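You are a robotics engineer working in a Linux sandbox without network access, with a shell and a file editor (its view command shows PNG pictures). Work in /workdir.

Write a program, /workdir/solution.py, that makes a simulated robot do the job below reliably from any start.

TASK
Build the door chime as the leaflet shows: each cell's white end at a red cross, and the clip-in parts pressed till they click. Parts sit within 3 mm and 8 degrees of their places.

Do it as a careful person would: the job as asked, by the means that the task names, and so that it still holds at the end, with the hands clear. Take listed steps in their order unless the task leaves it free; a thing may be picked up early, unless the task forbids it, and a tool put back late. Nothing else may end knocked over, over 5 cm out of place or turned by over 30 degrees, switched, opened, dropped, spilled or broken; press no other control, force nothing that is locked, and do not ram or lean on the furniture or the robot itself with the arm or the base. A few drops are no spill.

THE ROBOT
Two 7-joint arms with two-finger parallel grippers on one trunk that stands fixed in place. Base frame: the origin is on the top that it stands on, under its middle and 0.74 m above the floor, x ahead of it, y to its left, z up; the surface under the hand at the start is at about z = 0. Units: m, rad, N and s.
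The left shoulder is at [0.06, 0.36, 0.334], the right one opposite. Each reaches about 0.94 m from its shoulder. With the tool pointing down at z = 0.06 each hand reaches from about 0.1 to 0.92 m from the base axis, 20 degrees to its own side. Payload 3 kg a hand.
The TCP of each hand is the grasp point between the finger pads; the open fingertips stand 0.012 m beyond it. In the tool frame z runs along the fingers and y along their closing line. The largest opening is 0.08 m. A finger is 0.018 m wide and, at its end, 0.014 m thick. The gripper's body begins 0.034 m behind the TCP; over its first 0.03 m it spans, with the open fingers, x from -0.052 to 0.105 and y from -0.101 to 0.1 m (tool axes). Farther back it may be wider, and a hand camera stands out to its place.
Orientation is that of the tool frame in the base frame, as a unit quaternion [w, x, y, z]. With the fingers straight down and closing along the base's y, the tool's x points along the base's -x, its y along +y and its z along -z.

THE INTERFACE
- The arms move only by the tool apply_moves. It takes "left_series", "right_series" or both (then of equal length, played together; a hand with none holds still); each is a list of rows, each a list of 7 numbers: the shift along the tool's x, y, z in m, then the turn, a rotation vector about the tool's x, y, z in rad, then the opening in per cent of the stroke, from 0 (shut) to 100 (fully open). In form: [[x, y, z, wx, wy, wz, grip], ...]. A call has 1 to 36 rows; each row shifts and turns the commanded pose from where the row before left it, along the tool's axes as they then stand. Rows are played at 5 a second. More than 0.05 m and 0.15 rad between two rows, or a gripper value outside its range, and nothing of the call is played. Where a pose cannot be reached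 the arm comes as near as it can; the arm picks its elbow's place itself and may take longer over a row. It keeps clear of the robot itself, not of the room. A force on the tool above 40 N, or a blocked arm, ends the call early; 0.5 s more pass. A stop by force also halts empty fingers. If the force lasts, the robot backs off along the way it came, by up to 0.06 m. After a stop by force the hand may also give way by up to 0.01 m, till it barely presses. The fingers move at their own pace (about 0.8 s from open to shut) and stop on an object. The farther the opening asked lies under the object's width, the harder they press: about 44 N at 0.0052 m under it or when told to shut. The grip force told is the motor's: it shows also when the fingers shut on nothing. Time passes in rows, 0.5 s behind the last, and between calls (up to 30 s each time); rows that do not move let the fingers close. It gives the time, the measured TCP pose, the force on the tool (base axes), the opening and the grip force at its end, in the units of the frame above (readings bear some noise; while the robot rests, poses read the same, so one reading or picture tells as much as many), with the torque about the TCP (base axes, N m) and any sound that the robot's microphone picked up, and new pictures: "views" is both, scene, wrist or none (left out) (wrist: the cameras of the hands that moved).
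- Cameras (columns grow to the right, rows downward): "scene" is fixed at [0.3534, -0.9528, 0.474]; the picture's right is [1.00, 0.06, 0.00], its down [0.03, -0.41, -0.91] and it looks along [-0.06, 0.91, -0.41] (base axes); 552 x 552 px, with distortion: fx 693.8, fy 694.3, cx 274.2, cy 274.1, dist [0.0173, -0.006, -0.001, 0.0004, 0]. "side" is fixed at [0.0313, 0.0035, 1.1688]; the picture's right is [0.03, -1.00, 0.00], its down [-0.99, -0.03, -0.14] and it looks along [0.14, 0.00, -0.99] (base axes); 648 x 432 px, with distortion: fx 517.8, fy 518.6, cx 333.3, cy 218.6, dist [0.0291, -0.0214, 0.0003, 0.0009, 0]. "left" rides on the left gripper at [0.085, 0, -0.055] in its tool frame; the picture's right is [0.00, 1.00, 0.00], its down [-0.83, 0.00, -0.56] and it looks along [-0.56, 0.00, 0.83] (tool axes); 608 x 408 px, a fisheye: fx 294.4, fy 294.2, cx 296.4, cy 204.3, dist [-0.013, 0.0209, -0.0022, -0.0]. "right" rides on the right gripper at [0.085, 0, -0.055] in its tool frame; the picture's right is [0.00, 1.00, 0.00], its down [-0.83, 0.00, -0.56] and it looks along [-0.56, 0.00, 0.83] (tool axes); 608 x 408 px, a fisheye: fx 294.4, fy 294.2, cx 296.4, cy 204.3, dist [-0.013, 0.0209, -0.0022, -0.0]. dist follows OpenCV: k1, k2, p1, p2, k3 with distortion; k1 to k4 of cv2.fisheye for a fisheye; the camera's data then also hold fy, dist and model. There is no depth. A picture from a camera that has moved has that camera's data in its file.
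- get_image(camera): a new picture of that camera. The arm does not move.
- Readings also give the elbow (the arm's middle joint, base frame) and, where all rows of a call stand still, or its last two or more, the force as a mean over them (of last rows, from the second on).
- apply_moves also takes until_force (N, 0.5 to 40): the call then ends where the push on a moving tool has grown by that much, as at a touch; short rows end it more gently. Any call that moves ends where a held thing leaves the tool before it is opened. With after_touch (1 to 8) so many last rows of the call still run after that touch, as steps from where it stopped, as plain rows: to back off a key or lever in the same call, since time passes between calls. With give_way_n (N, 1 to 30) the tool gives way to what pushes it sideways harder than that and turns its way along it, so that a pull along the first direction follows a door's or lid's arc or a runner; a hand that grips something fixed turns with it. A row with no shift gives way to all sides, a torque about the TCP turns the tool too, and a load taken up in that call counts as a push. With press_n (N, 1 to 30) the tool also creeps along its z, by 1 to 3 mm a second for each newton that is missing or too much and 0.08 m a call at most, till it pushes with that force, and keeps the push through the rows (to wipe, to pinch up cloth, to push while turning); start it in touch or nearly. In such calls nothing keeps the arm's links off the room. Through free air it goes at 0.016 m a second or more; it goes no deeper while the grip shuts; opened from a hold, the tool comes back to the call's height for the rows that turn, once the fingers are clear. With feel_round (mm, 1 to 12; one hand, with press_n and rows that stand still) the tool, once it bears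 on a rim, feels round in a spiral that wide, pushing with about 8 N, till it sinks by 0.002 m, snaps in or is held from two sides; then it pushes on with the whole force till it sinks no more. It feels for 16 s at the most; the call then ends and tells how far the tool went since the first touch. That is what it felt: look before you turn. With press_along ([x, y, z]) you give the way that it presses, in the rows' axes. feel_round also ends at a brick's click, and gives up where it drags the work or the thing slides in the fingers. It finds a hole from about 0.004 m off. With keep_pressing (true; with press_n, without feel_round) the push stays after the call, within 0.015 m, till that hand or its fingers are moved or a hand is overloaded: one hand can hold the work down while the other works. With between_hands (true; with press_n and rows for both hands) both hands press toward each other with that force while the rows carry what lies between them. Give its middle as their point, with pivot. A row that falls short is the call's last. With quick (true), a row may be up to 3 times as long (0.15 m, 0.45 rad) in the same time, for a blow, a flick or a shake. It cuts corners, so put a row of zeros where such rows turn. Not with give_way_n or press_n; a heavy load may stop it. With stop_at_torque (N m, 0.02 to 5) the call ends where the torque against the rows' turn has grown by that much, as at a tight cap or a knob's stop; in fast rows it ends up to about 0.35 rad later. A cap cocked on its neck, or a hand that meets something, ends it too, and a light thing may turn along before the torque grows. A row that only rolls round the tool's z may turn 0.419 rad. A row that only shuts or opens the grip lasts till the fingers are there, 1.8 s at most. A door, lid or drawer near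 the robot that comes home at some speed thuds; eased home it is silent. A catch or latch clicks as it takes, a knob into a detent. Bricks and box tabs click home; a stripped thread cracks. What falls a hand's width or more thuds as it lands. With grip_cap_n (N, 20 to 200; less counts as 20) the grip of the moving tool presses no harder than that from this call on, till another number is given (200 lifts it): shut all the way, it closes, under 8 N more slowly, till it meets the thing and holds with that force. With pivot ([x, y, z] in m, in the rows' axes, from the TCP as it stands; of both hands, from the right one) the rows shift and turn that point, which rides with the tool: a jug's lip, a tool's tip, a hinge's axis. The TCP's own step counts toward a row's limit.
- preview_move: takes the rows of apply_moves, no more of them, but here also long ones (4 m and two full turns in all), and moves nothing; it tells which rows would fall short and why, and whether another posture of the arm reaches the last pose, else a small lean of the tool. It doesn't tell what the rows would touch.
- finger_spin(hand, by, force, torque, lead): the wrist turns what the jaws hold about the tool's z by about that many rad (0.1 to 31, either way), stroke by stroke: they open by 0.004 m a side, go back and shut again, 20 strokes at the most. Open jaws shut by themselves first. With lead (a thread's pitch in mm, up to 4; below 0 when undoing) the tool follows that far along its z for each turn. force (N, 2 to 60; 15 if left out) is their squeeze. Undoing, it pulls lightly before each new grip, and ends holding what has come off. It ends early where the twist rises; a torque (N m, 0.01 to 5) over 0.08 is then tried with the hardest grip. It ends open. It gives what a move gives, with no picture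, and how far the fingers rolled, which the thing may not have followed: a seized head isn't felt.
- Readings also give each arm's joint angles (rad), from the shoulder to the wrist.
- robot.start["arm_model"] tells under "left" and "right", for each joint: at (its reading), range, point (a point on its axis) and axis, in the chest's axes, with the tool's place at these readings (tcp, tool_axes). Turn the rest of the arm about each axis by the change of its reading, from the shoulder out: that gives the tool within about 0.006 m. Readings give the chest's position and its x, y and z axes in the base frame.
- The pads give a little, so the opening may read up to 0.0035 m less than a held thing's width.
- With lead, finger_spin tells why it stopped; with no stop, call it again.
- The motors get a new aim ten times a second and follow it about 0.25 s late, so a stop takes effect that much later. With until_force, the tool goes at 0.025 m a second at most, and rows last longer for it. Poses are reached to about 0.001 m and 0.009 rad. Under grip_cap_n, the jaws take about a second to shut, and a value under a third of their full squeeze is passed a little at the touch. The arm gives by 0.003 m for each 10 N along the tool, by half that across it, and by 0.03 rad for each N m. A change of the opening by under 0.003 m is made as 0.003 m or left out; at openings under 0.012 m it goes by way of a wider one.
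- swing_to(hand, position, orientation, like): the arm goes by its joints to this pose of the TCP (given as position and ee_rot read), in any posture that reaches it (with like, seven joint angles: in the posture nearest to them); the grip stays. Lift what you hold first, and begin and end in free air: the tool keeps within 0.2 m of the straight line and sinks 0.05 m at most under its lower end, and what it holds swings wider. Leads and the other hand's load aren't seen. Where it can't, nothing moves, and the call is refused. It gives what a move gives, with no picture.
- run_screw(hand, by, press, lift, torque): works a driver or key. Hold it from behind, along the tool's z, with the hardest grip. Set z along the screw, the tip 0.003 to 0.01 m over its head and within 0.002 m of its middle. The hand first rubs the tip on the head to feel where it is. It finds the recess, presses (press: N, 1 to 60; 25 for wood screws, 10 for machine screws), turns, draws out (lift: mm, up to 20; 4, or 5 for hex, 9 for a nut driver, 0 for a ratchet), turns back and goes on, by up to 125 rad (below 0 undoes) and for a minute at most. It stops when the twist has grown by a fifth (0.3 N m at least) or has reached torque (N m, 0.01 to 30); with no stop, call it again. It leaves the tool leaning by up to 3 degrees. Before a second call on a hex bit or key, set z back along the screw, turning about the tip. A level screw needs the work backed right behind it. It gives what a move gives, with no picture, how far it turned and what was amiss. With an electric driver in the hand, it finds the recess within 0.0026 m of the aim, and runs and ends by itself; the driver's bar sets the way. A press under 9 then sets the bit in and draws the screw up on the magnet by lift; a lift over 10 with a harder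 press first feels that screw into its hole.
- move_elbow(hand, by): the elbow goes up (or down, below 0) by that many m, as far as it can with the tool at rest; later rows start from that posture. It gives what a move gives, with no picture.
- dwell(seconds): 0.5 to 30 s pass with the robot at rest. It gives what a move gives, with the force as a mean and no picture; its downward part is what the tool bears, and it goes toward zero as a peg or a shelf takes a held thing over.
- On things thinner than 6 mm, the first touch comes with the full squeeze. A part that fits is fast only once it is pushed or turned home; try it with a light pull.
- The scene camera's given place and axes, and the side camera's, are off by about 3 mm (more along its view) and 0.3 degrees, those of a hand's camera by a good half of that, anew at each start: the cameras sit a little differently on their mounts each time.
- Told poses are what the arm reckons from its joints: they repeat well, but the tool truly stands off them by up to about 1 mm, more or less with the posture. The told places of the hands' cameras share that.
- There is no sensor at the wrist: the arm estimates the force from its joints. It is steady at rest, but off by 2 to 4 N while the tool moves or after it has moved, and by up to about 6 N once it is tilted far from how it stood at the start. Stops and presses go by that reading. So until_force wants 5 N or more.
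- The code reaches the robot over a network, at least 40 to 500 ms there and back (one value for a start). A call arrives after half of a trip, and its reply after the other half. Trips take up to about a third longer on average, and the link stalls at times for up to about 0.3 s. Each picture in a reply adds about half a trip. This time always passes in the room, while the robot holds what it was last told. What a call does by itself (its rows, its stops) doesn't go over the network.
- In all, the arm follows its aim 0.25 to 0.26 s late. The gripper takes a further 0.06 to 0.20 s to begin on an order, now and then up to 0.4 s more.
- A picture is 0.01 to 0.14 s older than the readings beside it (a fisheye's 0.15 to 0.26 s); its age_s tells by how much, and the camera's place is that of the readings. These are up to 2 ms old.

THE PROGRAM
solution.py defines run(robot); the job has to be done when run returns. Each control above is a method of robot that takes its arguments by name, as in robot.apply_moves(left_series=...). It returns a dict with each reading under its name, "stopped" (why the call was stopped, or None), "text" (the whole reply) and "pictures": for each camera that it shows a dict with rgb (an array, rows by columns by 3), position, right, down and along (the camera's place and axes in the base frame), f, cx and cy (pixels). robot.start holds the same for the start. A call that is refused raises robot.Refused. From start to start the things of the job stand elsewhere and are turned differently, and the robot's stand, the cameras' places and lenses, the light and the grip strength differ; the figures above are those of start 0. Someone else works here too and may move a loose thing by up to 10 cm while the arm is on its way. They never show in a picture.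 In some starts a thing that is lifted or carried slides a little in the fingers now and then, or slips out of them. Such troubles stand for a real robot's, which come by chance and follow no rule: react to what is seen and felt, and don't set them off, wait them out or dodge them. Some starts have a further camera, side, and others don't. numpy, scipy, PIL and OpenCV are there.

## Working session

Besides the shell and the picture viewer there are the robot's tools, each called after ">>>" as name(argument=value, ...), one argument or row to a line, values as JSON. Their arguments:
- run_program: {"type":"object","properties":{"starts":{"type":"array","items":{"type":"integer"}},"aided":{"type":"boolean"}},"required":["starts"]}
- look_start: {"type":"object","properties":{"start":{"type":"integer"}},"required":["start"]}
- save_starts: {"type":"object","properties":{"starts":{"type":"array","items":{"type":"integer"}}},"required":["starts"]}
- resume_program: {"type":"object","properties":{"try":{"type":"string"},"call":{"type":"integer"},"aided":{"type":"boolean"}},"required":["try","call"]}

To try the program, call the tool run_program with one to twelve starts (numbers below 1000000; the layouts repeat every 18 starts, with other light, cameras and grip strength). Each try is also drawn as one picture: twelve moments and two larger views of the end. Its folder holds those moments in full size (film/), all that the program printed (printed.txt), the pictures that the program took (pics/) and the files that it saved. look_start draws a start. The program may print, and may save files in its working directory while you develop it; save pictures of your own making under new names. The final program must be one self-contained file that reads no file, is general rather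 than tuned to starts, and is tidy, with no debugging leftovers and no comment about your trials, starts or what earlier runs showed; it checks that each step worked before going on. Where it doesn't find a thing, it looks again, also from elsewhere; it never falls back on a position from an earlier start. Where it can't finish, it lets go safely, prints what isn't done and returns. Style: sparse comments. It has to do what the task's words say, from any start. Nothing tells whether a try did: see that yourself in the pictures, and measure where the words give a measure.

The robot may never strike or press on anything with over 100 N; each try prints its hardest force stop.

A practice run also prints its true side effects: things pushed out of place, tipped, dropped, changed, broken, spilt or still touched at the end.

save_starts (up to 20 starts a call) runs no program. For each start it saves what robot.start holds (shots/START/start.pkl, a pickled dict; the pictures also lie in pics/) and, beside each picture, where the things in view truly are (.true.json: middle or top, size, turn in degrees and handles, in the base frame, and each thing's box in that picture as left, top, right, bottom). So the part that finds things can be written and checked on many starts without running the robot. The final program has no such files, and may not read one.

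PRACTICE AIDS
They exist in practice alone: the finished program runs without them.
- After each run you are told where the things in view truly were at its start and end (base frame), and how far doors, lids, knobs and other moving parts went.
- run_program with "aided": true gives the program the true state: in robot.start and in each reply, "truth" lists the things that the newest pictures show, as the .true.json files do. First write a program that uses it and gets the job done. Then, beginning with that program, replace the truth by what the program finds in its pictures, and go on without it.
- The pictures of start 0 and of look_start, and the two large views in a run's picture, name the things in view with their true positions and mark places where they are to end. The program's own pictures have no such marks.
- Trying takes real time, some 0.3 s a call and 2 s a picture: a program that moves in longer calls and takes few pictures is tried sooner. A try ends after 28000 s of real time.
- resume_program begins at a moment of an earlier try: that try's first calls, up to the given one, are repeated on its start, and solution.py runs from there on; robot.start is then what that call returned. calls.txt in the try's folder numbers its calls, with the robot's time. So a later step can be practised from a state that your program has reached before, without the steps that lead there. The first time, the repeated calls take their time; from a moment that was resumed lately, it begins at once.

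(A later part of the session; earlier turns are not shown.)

View /workdir/start0/pics/000_scene.png

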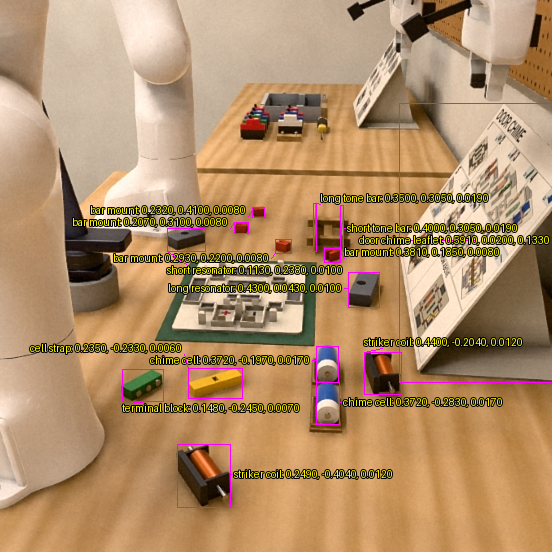

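View /workdir/start0/pics/000_side.png

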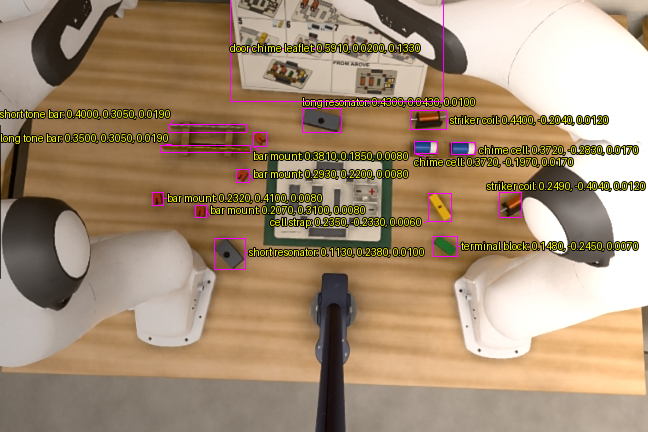

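```bash
cd /workdir; for r in 008 009 010; do echo == $r; tail -n 40 runs/${r}_start3/printed.txt | cut -c1-260; done; tail -n 12 runs/008_start3/calls.txt | cut -c1-300
```

```text
== 008
mount [ 0.42 -0.11 -1.27 -0.05 -0.15  0.02] plate [344.52  19.61   6.8 ]
   [v003]
   [v004]
   [v005]
mount [-1.51 -0.41  0.21  0.15 -0.13  0.02] plate [345.95  19.86   6.8 ]
coil [ 0.38 -0.42  0.01]
   [v006]
 up [1. 0. 0.] move right [ 0.46 -0.52  0.  ] [0. 0. 1.] False t 31 clock 65.1
   [v007]
   picked p [ 377.6 -437.1   75.6] F [-1.1  1.6  0.6] w 51.4 {'stopped': None, 'clock': 79.4, 'truth': [{'name': 'long tone bar', 'centre': [0.45, 0.305, 0.019], 'size': [0.2, 0.003, 0.026], 'yaw': -90.0, 'tilt': 0, 'foot_top_z': [0.006, 0.032]}, {'name': 'sho
   [v008]
   hold [ 0.37 -0.14 -0.23  0.27 -0.55 -0.24] 0.91
   [v009]
 up [0. 0. 1.] move right [0.35 0.1  0.01] [0. 0. 1.] True t 131 clock 94.5
   [v010]
   picked p [ 459.8 -518.7   75.3] F [ 0.4 -0.2 -0.2] w 21.8 {'stopped': None, 'clock': 106.9, 'truth': [{'name': 'long tone bar', 'centre': [0.45, 0.305, 0.019], 'size': [0.2, 0.003, 0.026], 'yaw': -90.0, 'tilt': 0, 'foot_top_z': [0.006, 0.032]}, {'name': 'sh
   [v011]
   plate [ 0.07  0.25  0.91 -0.13 -0.04  0.  ] 0.81
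   hold [ 0.88 -0.21  0.42  0.11 -0.09 -0.06] 0.87
   [v012]
   plate [-0.39 -0.16 -0.73 -0.05 -0.03 -0.08] 0.76
   hold [ 0.18 -0.03 -0.09  0.09  0.06 -0.01] 0.86
   goal [344.53  98.87  31.05]
   hover p [345.2  99.   45.4] F [-0.5  0.4  0.1] w 21.8 {'stopped': None, 'clock': 124.2, 'truth': [{'name': 'long tone bar', 'centre': [0.45, 0.305, 0.019], 'size': [0.2, 0.003, 0.026], 'yaw': -90.0, 'tilt': 0, 'foot_top_z': [0.006, 0.032]}, {'name': 'short 
   touch p [344.6  99.3  34.6] F [-1.  -0.6 -0.6] w 21.8 {'stopped': "stopped in row 7 (right hand): the force on the tool changed by as much as was asked; the commanded pose now lies on the row's line, as far along as the tool got", 'clock': 126.3, 'stopped i
   dz 2.4 p [344.4  99.4  33.5] F [-0.5  0.4  0.4] w 21.8 {'stopped': None, 'clock': 127.5, 'truth': [{'name': 'long tone bar', 'centre': [0.45, 0.305, 0.019], 'size': [0.2, 0.003, 0.026], 'yaw': -90.0, 'tilt': 0, 'foot_top_z': [0.006, 0.032]}, {'name': 'short
   dz 1.9 p [344.5  99.5  33. ] F [0.  1.  1.7] w 21.8 {'stopped': None, 'clock': 128.8, 'truth': [{'name': 'long tone bar', 'centre': [0.45, 0.305, 0.019], 'size': [0.2, 0.003, 0.026], 'yaw': -90.0, 'tilt': 0, 'foot_top_z': [0.006, 0.032]}, {'name': 'short to
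   dz 1.6 p [344.8  99.7  32.7] F [-0.6  0.3  5.4] w 21.8 {'stopped': None, 'clock': 130.0, 'truth': [{'name': 'long tone bar', 'centre': [0.45, 0.305, 0.019], 'size': [0.2, 0.003, 0.026], 'yaw': -90.0, 'tilt': 0, 'foot_top_z': [0.006, 0.032]}, {'name': 'short
   dz 1.6 p [344.8  99.8  32.7] F [-1.4 -1.4  8.1] w 21.8 {'stopped': None, 'clock': 131.2, 'truth': [{'name': 'long tone bar', 'centre': [0.45, 0.305, 0.019], 'size': [0.2, 0.003, 0.026], 'yaw': -90.0, 'tilt': 0, 'foot_top_z': [0.006, 0.032]}, {'name': 'short
   dz 1.5 p [344.8  99.8  32.6] F [-2.8 -3.4 13.1] w 21.8 {'stopped': None, 'clock': 132.4, 'truth': [{'name': 'long tone bar', 'centre': [0.45, 0.305, 0.019], 'size': [0.2, 0.003, 0.026], 'yaw': -90.0, 'tilt': 0, 'foot_top_z': [0.006, 0.032]}, {'name': 'short
   dz 0.7 p [344.5  99.4  31.8] F [-2.5 -4.2 13.2] w 21.8 {'stopped': None, 'clock': 133.7, 'heard': 'snap', 'truth': [{'name': 'long tone bar', 'centre': [0.45, 0.305, 0.019], 'size': [0.2, 0.003, 0.026], 'yaw': -90.0, 'tilt': 0, 'foot_top_z': [0.006, 0.032]}
   dz 0.7 p [344.5  99.4  31.8] F [-3.6 -6.  18. ] w 21.8 {'stopped': None, 'clock': 134.9, 'truth': [{'name': 'long tone bar', 'centre': [0.45, 0.305, 0.019], 'size': [0.2, 0.003, 0.026], 'yaw': -90.0, 'tilt': 0, 'foot_top_z': [0.006, 0.032]}, {'name': 'short
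   dz 0.6 p [344.6  99.5  31.7] F [-4.2 -7.  20.6] w 21.8 {'stopped': None, 'clock': 136.1, 'truth': [{'name': 'long tone bar', 'centre': [0.45, 0.305, 0.019], 'size': [0.2, 0.003, 0.026], 'yaw': -90.0, 'tilt': 0, 'foot_top_z': [0.006, 0.032]}, {'name': 'short
   eased p [344.6  99.4  31.8] F [-0.7 -1.3  5.8] w 21.7 {'stopped': None, 'clock': 137.3, 'truth': [{'name': 'long tone bar', 'centre': [0.45, 0.305, 0.019], 'size': [0.2, 0.003, 0.026], 'yaw': -90.0, 'tilt': 0, 'foot_top_z': [0.006, 0.032]}, {'name': 'short 
   [v013]
coil [ 0.29 -0.28  0.01]
   [v014]
 up [1. 0. 0.] move right [ 0.47 -0.53  0.01] [1. 0. 0.] False t 34 clock 150.9
   [v015]
TROUBLE the fingers did not get the coil
== 009
   [v000]
   [v001]
   [v002]
mount [ 0.47 -0.31 -1.54 -0.06 -0.13 -0.04] plate [344.51  19.58   6.8 ]
   [v003]
   [v004]
   [v005]
mount [-1.52 -0.22  0.29  0.16 -0.15 -0.  ] plate [345.81  19.68   6.8 ]
coil [ 0.29 -0.28  0.01]
   [v006]
 up [1. 0. 0.] move right [ 0.54 -0.46  0.  ] [0. 0. 1.] False cpu 3 clock 72.8
   [v007]
TROUBLE the right arm cannot swing there: it found no way there; nothing moved
== 010
q [ 2.23  0.65 -1.39 -2.87 -2.5   3.19 -2.34] [ 0.28 -0.28  0.08] [[-0.71, 0.5, 0.5], [0.41, 0.87, -0.29], [-0.58, 0.0, -0.82]] 0.0514 left [ 0.9  -0.45  0.   -2.2   0.    1.75 -0.  ]
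goal [ 0.54 -0.46  0.03] [[-0.5, -0.87, 0.0], [-0.87, 0.5, 0.0], [0.0, 0.0, -1.0]]
  entry [-0.13  0.1  -0.08 -2.43  0.01  2.53 -1.27] [ 0.54 -0.46  0.17]
  entry [ 0.14  0.1  -0.35 -2.43  0.06  2.52 -1.3 ] [ 0.54 -0.46  0.17]
  entry [ 0.43  0.12 -0.63 -2.43  0.12  2.52 -1.34] [ 0.54 -0.46  0.17]
route [[ 0.76  0.18 -0.88 -2.26 -2.01  2.85 -2.24]
 [ 0.23 -0.25 -0.02 -2.46 -0.54  2.39 -1.49]
 [ 0.14  0.1  -0.35 -2.43  0.06  2.52 -1.3 ]]
 want [ 1.49  0.41 -1.14 -2.57 -2.26  3.02 -2.29] z [0.08 0.07 0.07 0.07 0.07 0.07 0.08 0.09] low [0.04 0.04 0.03 0.03 0.03 0.03 0.04 0.05] armgap [0.01 0.02 0.02 0.03 0.04 0.05 0.07 0.09]
  got [ 1.49  0.41 -1.13 -2.57 -2.24  3.02 -2.31]
 want [ 0.76  0.18 -0.88 -2.26 -2.01  2.85 -2.24] z [0.09 0.1  0.12 0.14 0.16 0.19 0.22 0.25] low [0.05 0.06 0.07 0.09 0.11 0.13 0.15 0.18] armgap [0.09 0.1  0.11 0.12 0.13 0.15 0.16 0.17]
  got [ 0.73  0.17 -0.85 -2.27 -2.02  2.84 -2.23]
 want [ 0.48 -0.04 -0.44 -2.36 -1.28  2.62 -1.86] z [0.25 0.25 0.26 0.26 0.27 0.28 0.28 0.29] low [0.18 0.18 0.19 0.2  0.21 0.23 0.24 0.25] armgap [0.17 0.17 0.16 0.16 0.16 0.16 0.16 0.16]
  got [ 0.59 -0.04 -0.54 -2.36 -1.29  2.61 -1.87]
 want [ 0.23 -0.25 -0.02 -2.46 -0.54  2.39 -1.49] z [0.29 0.3  0.3  0.31 0.31 0.31 0.32 0.32] low [0.25 0.26 0.26 0.27 0.28 0.28 0.28 0.28] armgap [0.16 0.16 0.16 0.16 0.17 0.17 0.17 0.18]
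  got [ 0.23 -0.25 -0.02 -2.46 -0.54  2.39 -1.5 ]
 want [ 0.14  0.1  -0.35 -2.43  0.06  2.52 -1.3 ] z [0.32 0.3  0.27 0.25 0.23 0.21 0.19 0.17] low [0.28 0.26 0.24 0.22 0.2  0.18 0.16 0.14] armgap [0.18 0.18 0.19 0.19 0.18 0.17 0.17 0.17]
  got [ 0.02  0.1  -0.23 -2.43  0.04  2.52 -1.28]
79 149.9 s swing_to
80 150.9 s apply_moves
81 151.1 s get_image
82 154.1 s apply_moves
83 156.1 s swing_to
84 158.1 s swing_to
85 160.0 s swing_to
86 161.0 s apply_moves
87 161.1 s get_image
88 162.1 s apply_moves
89 164.7 s apply_moves
90 166.3 s apply_moves
```

```bash
cd /workdir; python - <<'E'
from truth import things
from collections import defaultdict
D=defaultdict(list)
for s in range(18):
    for t in things(s): D[t['name']].append((s,t))
for n,l in D.items():
    print(n,len(l),set(tuple(t['size']) for s,t in l), sorted(set(round(t['yaw']) for s,t in l))[:12])
E
```

```text
bar mount 72 {(0.016, 0.018, 0.023)} [-178, -176, -169, -163, -141, -134, -122, -99, -97, -92, -90, -76]
cell strap 18 {(0.018, 0.064, 0.012)} [-168, -122, -94, -89, -86, -80, -73, -61, -47, 26, 49, 88]
chime cell 36 {(0.026, 0.026, 0.05)} [180]
door chime leaflet 18 {(0.42, 0.193, 0.265)} [-95, -94, -93, -92, -91, -90, -89, -88, -87, -85, -81]
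long resonator 18 {(0.084, 0.02, 0.034)} [-175, -141, -121, -103, -91, -88, -64, -48, -34, -23, 26, 31]
long tone bar 18 {(0.2, 0.003, 0.026)} [-90]
short resonator 18 {(0.062, 0.02, 0.034)} [-169, -154, -143, -137, -123, -111, -105, -103, -93, -61, -60, 10]
short tone bar 18 {(0.17, 0.003, 0.026)} [-90]
striker coil 36 {(0.024, 0.084, 0.033)} [-175, -170, -157, -154, -138, -121, -114, -95, -91, -87, -84, -81]
terminal block 18 {(0.014, 0.048, 0.022)} [-168, -148, -114, -112, -102, -92, -70, -61, -37, -36, -16, 4]
chime back plate 14 {(0.24, 0.184, 0.041)} [-90]
```

```bash
cd /workdir; mkdir -p v; cat > x.py <<'E'
from dev import *
import time,sys
def under(view, points, image):
    pixels = view.project(points)
    grid = pixels.astype(np.float32)
    out = cv2.remap(image, grid, None, cv2.INTER_NEAREST)
    return out, view.covers(pixels)
out=[]
for s in (5,7,16):
    views=[loadv(f) for f in sorted(glob.glob(f'runs/011_start{s}/v*.pkl'))]
    t=time.time()
    pts=np.dstack([CHART,np.zeros(CHART.shape[:2])])
    best=np.full(CHART.shape[:2],9.); lab=np.zeros(CHART.shape[:2],np.uint8); wood=np.zeros(CHART.shape[:2],bool); rgb=np.zeros(CHART.shape[:2]+(3,))
    for v in views:
        paints,exp=paint_map(v,[])
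        c=paint_costs(cv2.GaussianBlur(v.image,(0,0),0.8))
        l,ok=under(v,pts,np.where(exp==UNKNOWN,UNKNOWN,paints).astype(np.uint8))
        w,_=under(v,pts,((c[...,WOOD]<0.11)&(exp!=UNKNOWN)).astype(np.uint8))
        col,_=under(v,pts,v.image)
        e,_=under(v,pts,exp)
        d=np.linalg.norm(pts-v.pose[:3,3],axis=-1); ok&=(e!=UNKNOWN)&(d<0.75)
        wood|=ok&(w>0)
        m=ok&(d<best); best[m]=d[m]; lab[m]=l[m]; rgb[m]=col[m]
    print(time.time()-t)
    out.append(np.hstack([rgb[::-1,::-1],np.dstack([wood[::-1,::-1]*255]*3)]))
save('v/chart.png',np.vstack(out))
E
python x.py
```

```text
13.287124156951904
12.003773212432861
10.114293098449707
```

View /workdir/v/chart.png

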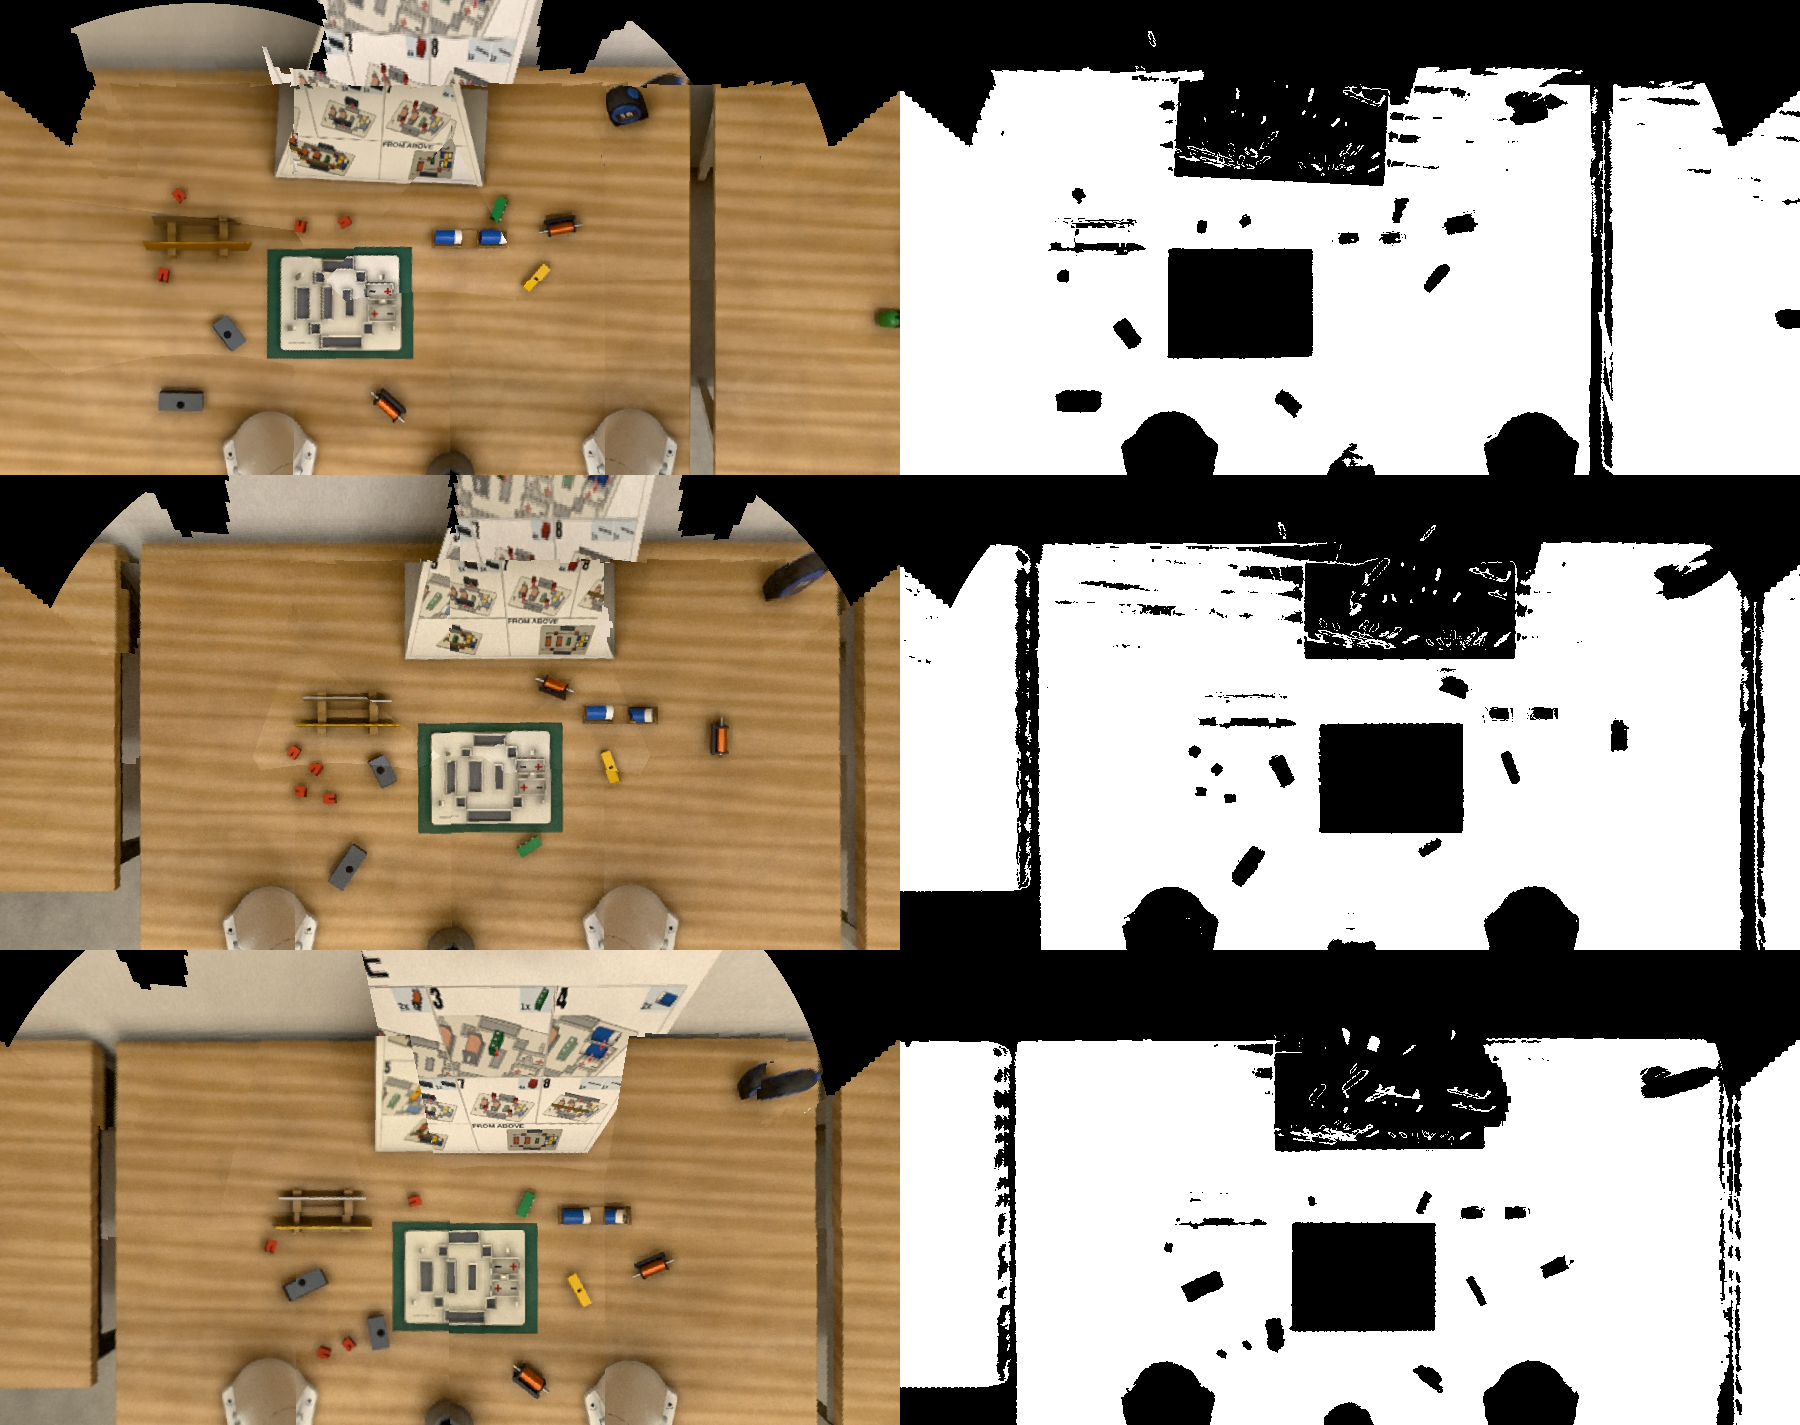

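```bash
cd /workdir; cat > x.py <<'E'
from dev import *
from truth import things
ims=[]
def near(views,c,n):
    r=[]
    for v in views:
        p=v.project(c[None])
        if v.covers(p,40)[0]: r.append((np.linalg.norm(c-v.pose[:3,3]),v))
    return [v for d,v in sorted(r,key=lambda a:a[0])[:n]]
for s in (5,7,16):
    views=[loadv(f) for f in sorted(glob.glob(f'runs/011_start{s}/v*.pkl'))]
    T=things(s); c=np.mean([t['centre'] for t in T if 'tone bar' in t['name']],0)
    for v in near(views,c,3): ims.append(draw(v,[],3,v.project(c[None])[0],(200,110),1))
views=[]
for f in sorted(glob.glob('runs/00[36]_start3/p*.pkl')):
    try:
        p=pic(f); views.append(View(p,0.08,CAMERA))
    except Exception as e: pass
T=things(3); c=np.mean([t['centre'] for t in T if 'tone bar' in t['name']],0)
for v in near(views,c,3): print(np.linalg.norm(c-v.pose[:3,3])); ims.append(draw(v,[],1.5,v.project(c[None])[0],(400,220),1))
save('v/bars.png',grid(ims,3))
E
python x.py
```

```text
0.14564178658613058
0.14575901344342312
0.15047777244496938
```

View /workdir/v/bars.png

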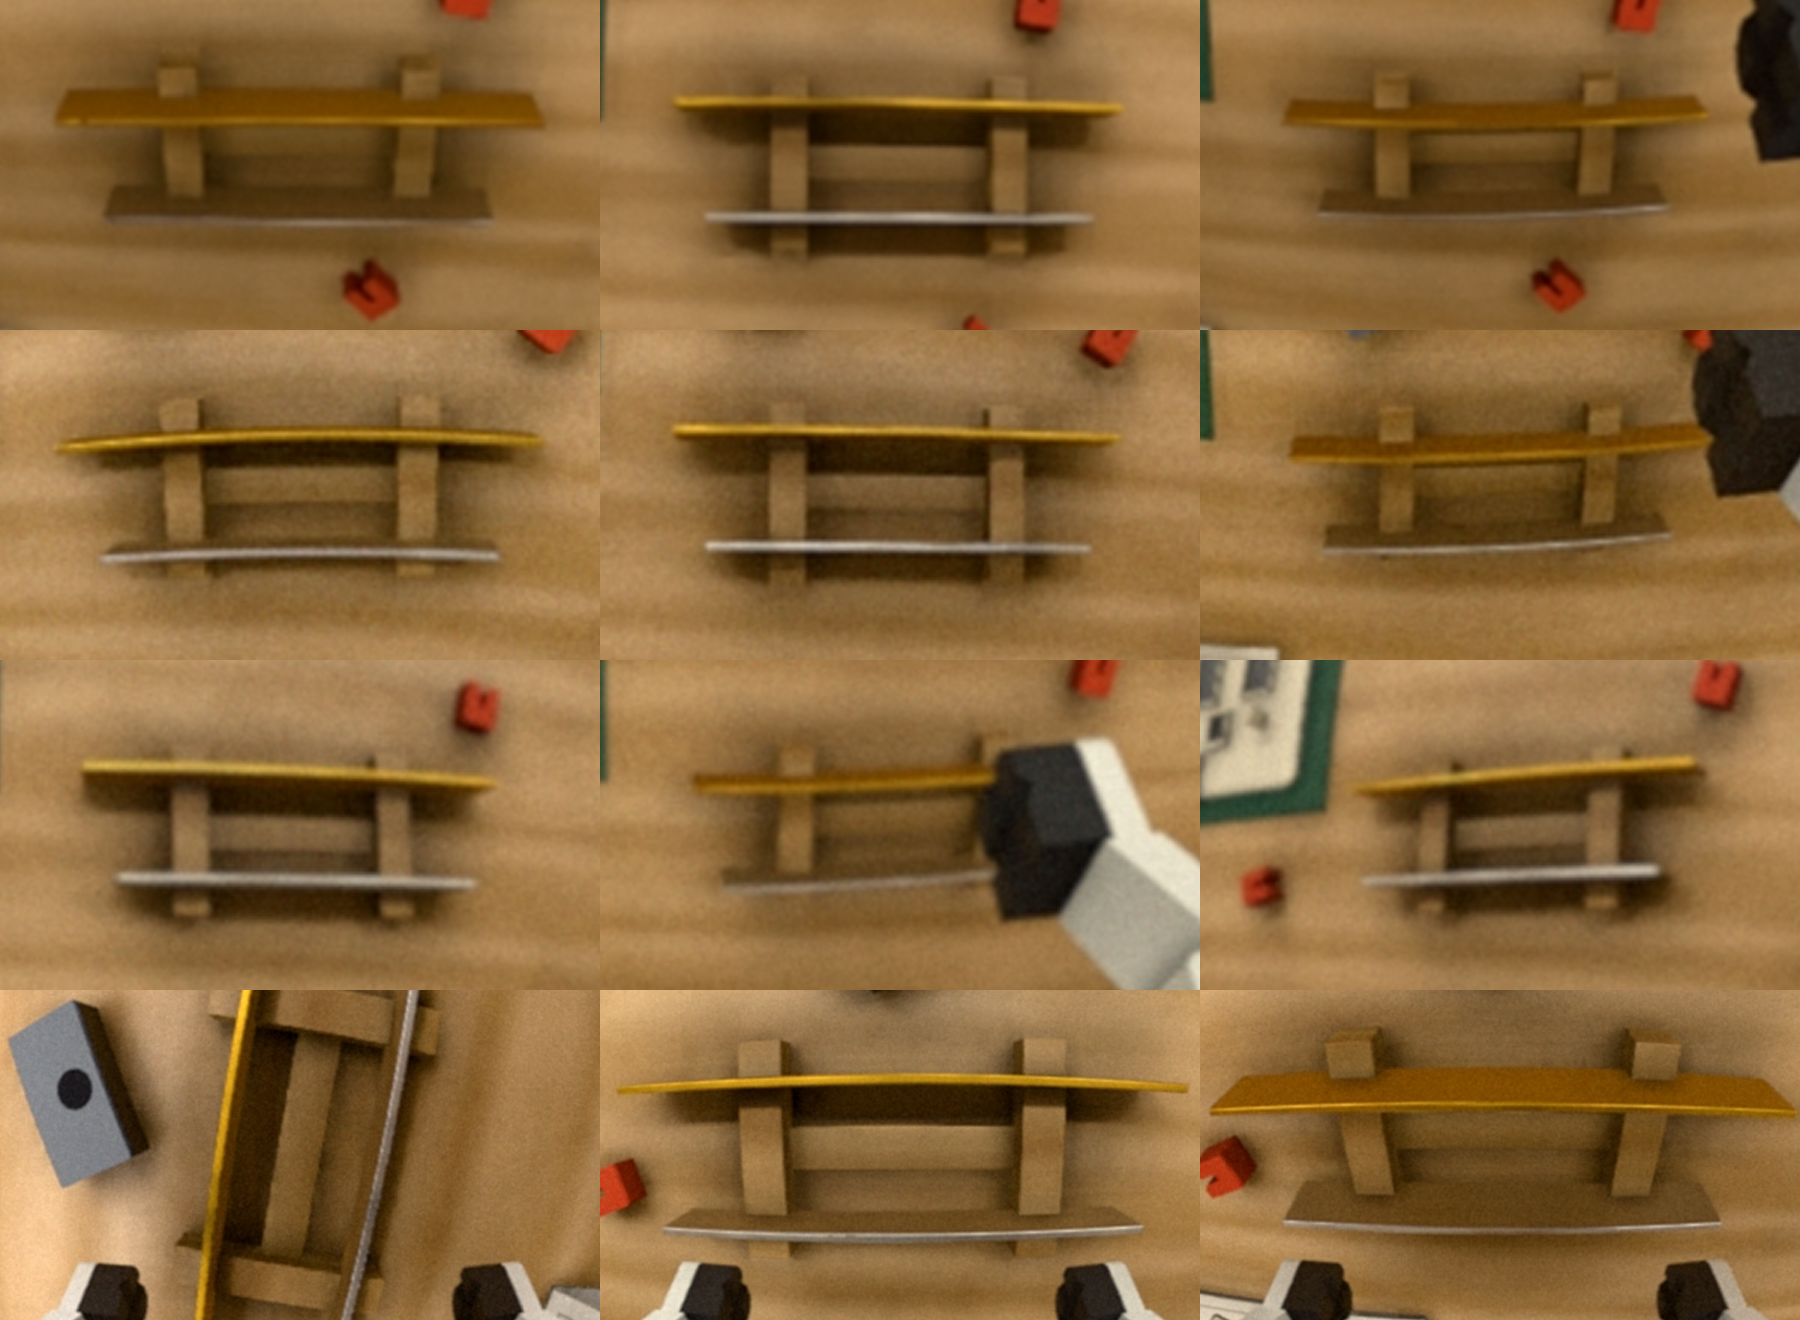

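```bash
cd /workdir; cp -r src /tmp/src_old; python - <<'E'
import re
p='src/c_view.py'; s=open(p).read()
s=s.replace('''def balanced(image):
    red, green, blue = np.log(image[::4, ::4].reshape(-1, 3) + 1).T
''','''@functools.cache
def paint_table():
    """The likeliest paint for each colour, in steps of four."""
    return paint_costs(np.indices((64, 64, 64)).transpose(1, 2, 3, 0) * 4 + 1.5).argmin(-1).astype(np.uint8)


def balanced(image):
    red, green, blue = np.log(image[::4, ::4].reshape(-1, 3) + 1).T
''')
s=s.replace('''        self.hand, self.mount, self.paints = hand_shape(opening), mount, None

    @property
    def pose(self):
        return self.tool @ self.mount
''','''        self.hand, self.mount = hand_shape(opening), mount

    @property
    def pose(self):
        return self.tool @ self.mount

    @functools.cached_property
    def paints(self):
        """The paint that each pixel seems to have."""
        colours = np.clip(cv2.GaussianBlur(self.image, (0, 0), 0.8), 0, 255).astype(int) // 4
        return paint_table()[colours[..., 0], colours[..., 1], colours[..., 2]]

    @functools.cached_property
    def wood(self):
        red, green, blue = np.log(cv2.GaussianBlur(self.image, (0, 0), 0.8) + 1).transpose(2, 0, 1)
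        wood = (green > 3.8) & (np.abs(red - green - 0.28) < 0.15) & (np.abs(green - blue - 0.6) < 0.32)
        return cv2.morphologyEx(wood.astype(np.float32), cv2.MORPH_OPEN, np.ones((5, 5), np.uint8))

    def expected(self, scene):
        """The paint that the scene would show at each pixel."""
        height, width = self.image.shape[:2]
        pixels = np.stack(np.meshgrid(np.arange(1, width, 4) + 0.5, np.arange(1, height, 4) + 0.5), -1)
        paints = self.render(self.rays(pixels.reshape(-1, 2)), scene)[1].reshape(pixels.shape[:2]) * self.covers(pixels)
        return cv2.resize(paints.astype(np.uint8), (width, height), interpolation=cv2.INTER_NEAREST)
''')
open(p,'w').write(s)
p='src/c_wfind.py'; s=open(p).read()
a=s.index('CHART_STEP ='); b=s.index('def blobs')
s=s[:a]+'\n\n'+s[b:]
s=s.replace('def blobs(view, kind, paints, expected):','def blobs(view, kind, expected):').replace('((paints == kind.paint)','((view.paints == kind.paint)')
open(p,'w').write(s)
p='dev.py'; s=open(p).read(); s=s.replace("v.paints=None; ",""); open(p,'w').write(s)
E
cat > src/c_xchart.py <<'E'


# ---------------------------------------------------------------- the table from above

# The mix of red, green and blue in which a bar's top edge stands out from wood.
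GLINTS = {SHORT_BAR: (-0.47, 0, 1), LONG_BAR: (0.5, 0.5, -1.8)}


class Chart:
    """A level square with its middle at a pose, in cells of that size."""

    def __init__(self, pose, half, cell):
        self.pose, self.cell, self.middle = pose, cell, round(half / cell)
        self.points = self.places(np.indices(2 * [2 * self.middle + 1]).transpose(1, 2, 0))

    def places(self, cells, yaw=0.0):
        return apply(self.pose, (cells - self.middle) * self.cell @ yawed(yaw).T[:2])

    def paint(self, views, images, scene=(), height=0.0):
        """What each view's image has at the cells, and whether the view shows them."""
        points, values, shown = self.points + height * EZ, [], []
        for view, image in zip(views, images):
            near = np.linalg.norm(points - view.pose[:3, 3], axis=-1) < 0.72
            pixels = np.full(near.shape + (2,), -9, np.float32)
            pixels[near] = view.project(points[near])
            values.append(cv2.remap(image.astype(np.float32), pixels, None, cv2.INTER_LINEAR))
            shown.append(cv2.remap(view.expected(list(scene)), pixels, None, cv2.INTER_NEAREST) != UNKNOWN)
        return np.array(values), np.array(shown)

    def mean(self, *arguments, **options):
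        values, shown = self.paint(*arguments, **options)
        return (np.sum(values * shown, 0) / np.maximum(shown.sum(0), 1)).astype(np.float32)

    def over(self, values, x, y):
        """For each cell, the mean over a rectangle (mm) beside it."""
        spans = np.array([x, y]) * MM / self.cell
        size = np.round(np.ptp(spans, axis=1) / 2 - 0.01).astype(int) * 2 + 1
        return np.roll(cv2.blur(values, size[::-1].tolist()), -np.round(spans.mean(1)).astype(int), (0, 1))

    def search(self, values, score, yaws):
        """The best score of a pattern, and the pose at which it gets it."""
        found = []
        for yaw in yaws:
            turn = cv2.getRotationMatrix2D((self.middle, self.middle), -yaw / DEG, 1)
            scores = score(cv2.warpAffine(values.astype(np.float32), turn, values.shape))
            cell = np.array(np.unravel_index(scores.argmax(), scores.shape))
            found.append((float(scores.max()), frame(self.places(cell, yaw), yawed(yaw, self.pose[:3, :3]))))
        return max(found, key=lambda option: option[0])


def table_chart():
    return Chart(frame((0.35, 0, 0)), 0.9, 2 * MM)


def find_plate(views):
    """Finds the mat's green border, then the plate on it; its pockets tell which way round it lies."""
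    chart = table_chart()

    def border(mat):
        return (sum(chart.over(mat, about(140), about(6, 99 * side)) for side in (1, -1))
                + sum(chart.over(mat, about(10, 131 * side), about(105)) for side in (1, -1))) / 4
    score, pose = chart.search(chart.mean(views, [view.paints == MAT for view in views]), border, np.arange(0, 180, 3) * DEG)
    views = sorted(views, key=lambda view: np.linalg.norm(view.pose[:3, 3] - pose[:3, 3]))[:4]
    fits = [fit(views, PLATE, pose @ frame(PLATE_TOP * EZ, yawed(turn)), [], (0.01, 0.01, 1e-4, 1e-3, 1e-3, 0.05)) for turn in (0, np.pi)]
    pose, quality = max(fits, key=lambda option: option[1])
    print('plate', score, [q for _, q in fits])
    return pose if score > 0.4 and quality > 0.35 else None


def find_leaflet(views):
    """Finds the leaflet's foot: a wide patch without wood that is pale along its front."""
    chart = table_chart()
    wood, shown = chart.paint(views, [view.wood for view in views])
    bare = np.any((wood > 0.5) & shown, 0)
    pale = chart.mean(views, [view.paints == WHITE for view in views]) * ~bare

    def foot(values):
        bare = np.maximum(-values, 0)
        return (chart.over(values, about(209), (1, 15)) + chart.over(bare, about(209), (-15, -1))
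                + sum(chart.over(bare, about(9, 219 * side), (1, 30)) - chart.over(bare, about(9, 201 * side), (1, 30)) for side in (1, -1)) / 4)
    score, pose = chart.search(pale - bare, foot, np.arange(-120, -60) * DEG)
    print('leaflet', score)
    return pose if score > 1.6 else None


def find_bar(views, kind, chart, yaws, scene):
    """Finds the top edge of a bar that stands at the chart's height."""
    glint = chart.mean(views, [view.image @ GLINTS[kind] for view in views], scene)
    half = kind.body[0] / MM

    def edge(values):
        middle = chart.over(values, about(0.5), about(1))
        ridge = middle - np.maximum(*(chart.over(values, about(0.5), about(1, 4 * side)) for side in (1, -1)))
        return chart.over(np.tanh(np.maximum(ridge, 0) / 20), about(half), about(0.5))
    score, pose = chart.search(glint, edge, yaws)
    print(kind.name, score)
    return shifted(pose, -2 * kind.centre) if score > 0.3 else None
E
cat > x.py <<'E'
from dev import *
from truth import things
import time
def show(n,p,T):
    t=[t for t in T if n in t['name']]
    print('   ',n,None if p is None else (p[:3,3]*1e3,np.arctan2(p[1,0],p[0,0])/DEG),[(t['centre'],t['yaw']) for t in t], 't',round(time.time()-t0,1))
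for s in (5,7,16,0,6,10):
    views=[loadv(f) for f in sorted(glob.glob(f'runs/011_start{s}/v*.pkl'))]
    print(s,len(views)); T=things(s); t0=time.time()
    plate=find_plate(views); show('back plate',plate,T)
    l=find_leaflet(views); show('leaflet',None if l is None else l@frame((0,.0965,0)),T)
    scene=[(PLATE,plate)]*0+[(LEAFLET,l)]*(l is not None)
    for k in BARS:
        p=find_bar(views,k,Chart(frame((.35,0,.032)),.9,.002),np.arange(0,180,1.5)*DEG,scene); show(k.name,p,T)
        if p is None: continue
        p=find_bar(views,k,Chart(shifted(p,2*k.centre),.12,.00025),np.arange(-2,2,.2)*DEG,scene); show(k.name,p,T)
E
python x.py
```

```text
5 10
plate 0.7256567478179932 [0.4148261476111632, 0.7509393220436968]
    back plate (array([341.  , 219.67,   6.47]), np.float64(-90.08284306057391)) [([0.345, 0.22, 0.022], -90.0)] t 5.5
leaflet 2.1547961235046387
    leaflet (array([684.22, 138.7 ,   0.  ]), np.float64(-92.99999999999999)) [([0.684, 0.138, 0.133], -93.0)] t 10.3
short tone bar 0.7085989713668823
    short tone bar (array([576.45,  22.3 ,   6.  ]), np.float64(85.5)) [([0.5, 0.505, 0.019], -90.0)] t 15.0
short tone bar 0.8400553464889526
    short tone bar (array([579.98,  91.96,   6.  ]), np.float64(87.29999999999998)) [([0.5, 0.505, 0.019], -90.0)] t 18.5
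long tone bar 0.46246281266212463
    long tone bar (array([446., 504.,   6.]), np.float64(89.99999999999999)) [([0.45, 0.505, 0.019], -90.0)] t 23.2
long tone bar 0.4459715783596039
    long tone bar (array([446.25, 502.75,   6.  ]), np.float64(90.19999999999999)) [([0.45, 0.505, 0.019], -90.0)] t 26.0
7 10
plate 0.6161471605300903 [0.4822617807797918, 0.9183287433745553]
    back plate (array([343.4 , -82.25,   7.03]), np.float64(-89.83729138712695)) [([0.345, -0.08, 0.022], -90.0)] t 4.9
leaflet 2.294471502304077
    leaflet (array([ 678.5, -120. ,    0. ]), np.float64(-89.99999999999999)) [([0.679, -0.119, 0.133], -90.0)] t 9.0
short tone bar 0.9783191680908203
    short tone bar (array([576., -58.,   6.]), np.float64(89.99999999999999)) [([0.5, 0.205, 0.019], -90.0)] t 11.9
short tone bar 0.9763975143432617
    short tone bar (array([575.75, -58.25,   6.  ]), np.float64(89.99999999999999)) [([0.5, 0.205, 0.019], -90.0)] t 14.9
long tone bar 0.6493507623672485
    long tone bar (array([446., 204.,   6.]), np.float64(89.99999999999999)) [([0.45, 0.205, 0.019], -90.0)] t 18.8
long tone bar 0.7317158579826355
    long tone bar (array([446.75, 203.75,   6.  ]), np.float64(89.79999999999998)) [([0.45, 0.205, 0.019], -90.0)] t 21.9
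16 10
plate 0.641476035118103 [0.31810123316166217, 0.6312223370491025]
    back plate (array([293.24, -28.89,   7.28]), np.float64(-89.79512325695693)) [] t 4.8
leaflet 2.2155098915100098
    leaflet (array([647.54, -56.82,   0.  ]), np.float64(-89.00000000000001)) [([0.643, -0.062, 0.133], -90.0)] t 9.4
short tone bar 0.733748197555542
    short tone bar (array([450., 256.,   6.]), np.float64(89.99999999999999)) [([0.45, 0.255, 0.019], -90.0)] t 13.6
short tone bar 0.7595372796058655
    short tone bar (array([450.5, 255.5,   6. ]), np.float64(89.99999999999999)) [([0.45, 0.255, 0.019], -90.0)] t 16.6
long tone bar 0.3747575283050537
    long tone bar (array([400.06, 230.77,   6.  ]), np.float64(88.5)) [([0.4, 0.255, 0.019], -90.0)] t 20.7
long tone bar 0.4359820485115051
    long tone bar (array([401.1 , 349.52,   6.  ]), np.float64(90.10000000000001)) [([0.4, 0.255, 0.019], -90.0)] t 23.7
0 6
plate 0.6278723478317261 [0.3270037970920926, 0.5716454127223086]
    back plate (array([242.29,  20.11,   6.76]), np.float64(-89.94310920754576)) [] t 3.6
leaflet 2.290944814682007
    leaflet (array([595.19,  15.45,   0.  ]), np.float64(-92.0)) [([0.591, 0.02, 0.133], -92.0)] t 6.8
short tone bar 0.9467175006866455
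    short tone bar (array([489.91, -81.69,   6.  ]), np.float64(88.5)) [([0.4, 0.305, 0.019], -90.0)] t 9.1
short tone bar 0.980051577091217
    short tone bar (array([490.26, -85.71,   6.  ]), np.float64(87.9)) [([0.4, 0.305, 0.019], -90.0)] t 10.6
long tone bar 0.6784319281578064
    long tone bar (array([348., 306.,   6.]), np.float64(89.99999999999999)) [([0.35, 0.305, 0.019], -90.0)] t 12.8
long tone bar 0.7550145387649536
    long tone bar (array([348.75, 303.5 ,   6.  ]), np.float64(89.99999999999999)) [([0.35, 0.305, 0.019], -90.0)] t 14.7
6 6
plate 0.7271322011947632 [0.41074138893722306, 0.8523668564773005]
    back plate (array([293.52,  17.34,   7.02]), np.float64(-89.91977426664901)) [] t 3.5
leaflet 2.200040817260742
    leaflet (array([626.35,  10.82,   0.  ]), np.float64(-89.00000000000001)) [([0.624, 0.009, 0.133], -89.0)] t 7.2
short tone bar 0.905815601348877
    short tone bar (array([ 528., -114.,    6.]), np.float64(89.99999999999999)) [([0.45, 0.305, 0.019], -90.0)] t 10.9
short tone bar 0.9092159867286682
    short tone bar (array([ 527.75, -114.5 ,    6.  ]), np.float64(90.19999999999999)) [([0.45, 0.305, 0.019], -90.0)] t 13.0
long tone bar 0.48976027965545654
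    long tone bar (array([402., 284.,   6.]), np.float64(89.99999999999999)) [([0.4, 0.305, 0.019], -90.0)] t 16.8
long tone bar 0.5137251615524292
    long tone bar (array([400.25, 395.5 ,   6.  ]), np.float64(91.79999999999998)) [([0.4, 0.305, 0.019], -90.0)] t 18.9
10 4
plate 0.7174546718597412 [0.3803828398397775, 0.6382385972608929]
    back plate (array([243.14, -28.42,   6.64]), np.float64(-90.04641072934449)) [([0.245, -0.03, 0.022], -90.0)] t 3.3
leaflet 2.2990384101867676
    leaflet (array([ 585.32, -113.92,    0.  ]), np.float64(-85.0)) [([0.583, -0.107, 0.133], -85.0)] t 6.5
short tone bar 0.4855533242225647
    short tone bar (array([556.23, 172.25,   6.  ]), np.float64(48.0)) [([0.4, 0.255, 0.019], -90.0)] t 10.0
short tone bar 0.5913811922073364
    short tone bar (array([477.5 ,  81.68,   6.  ]), np.float64(49.60000000000001)) [([0.4, 0.255, 0.019], -90.0)] t 11.9
long tone bar 0.6523587107658386
    long tone bar (array([348., 256.,   6.]), np.float64(89.99999999999999)) [([0.35, 0.255, 0.019], -90.0)] t 15.1
long tone bar 0.8254848718643188
    long tone bar (array([346.99, 255.26,   6.  ]), np.float64(89.59999999999998)) [([0.35, 0.255, 0.019], -90.0)] t 16.8
```

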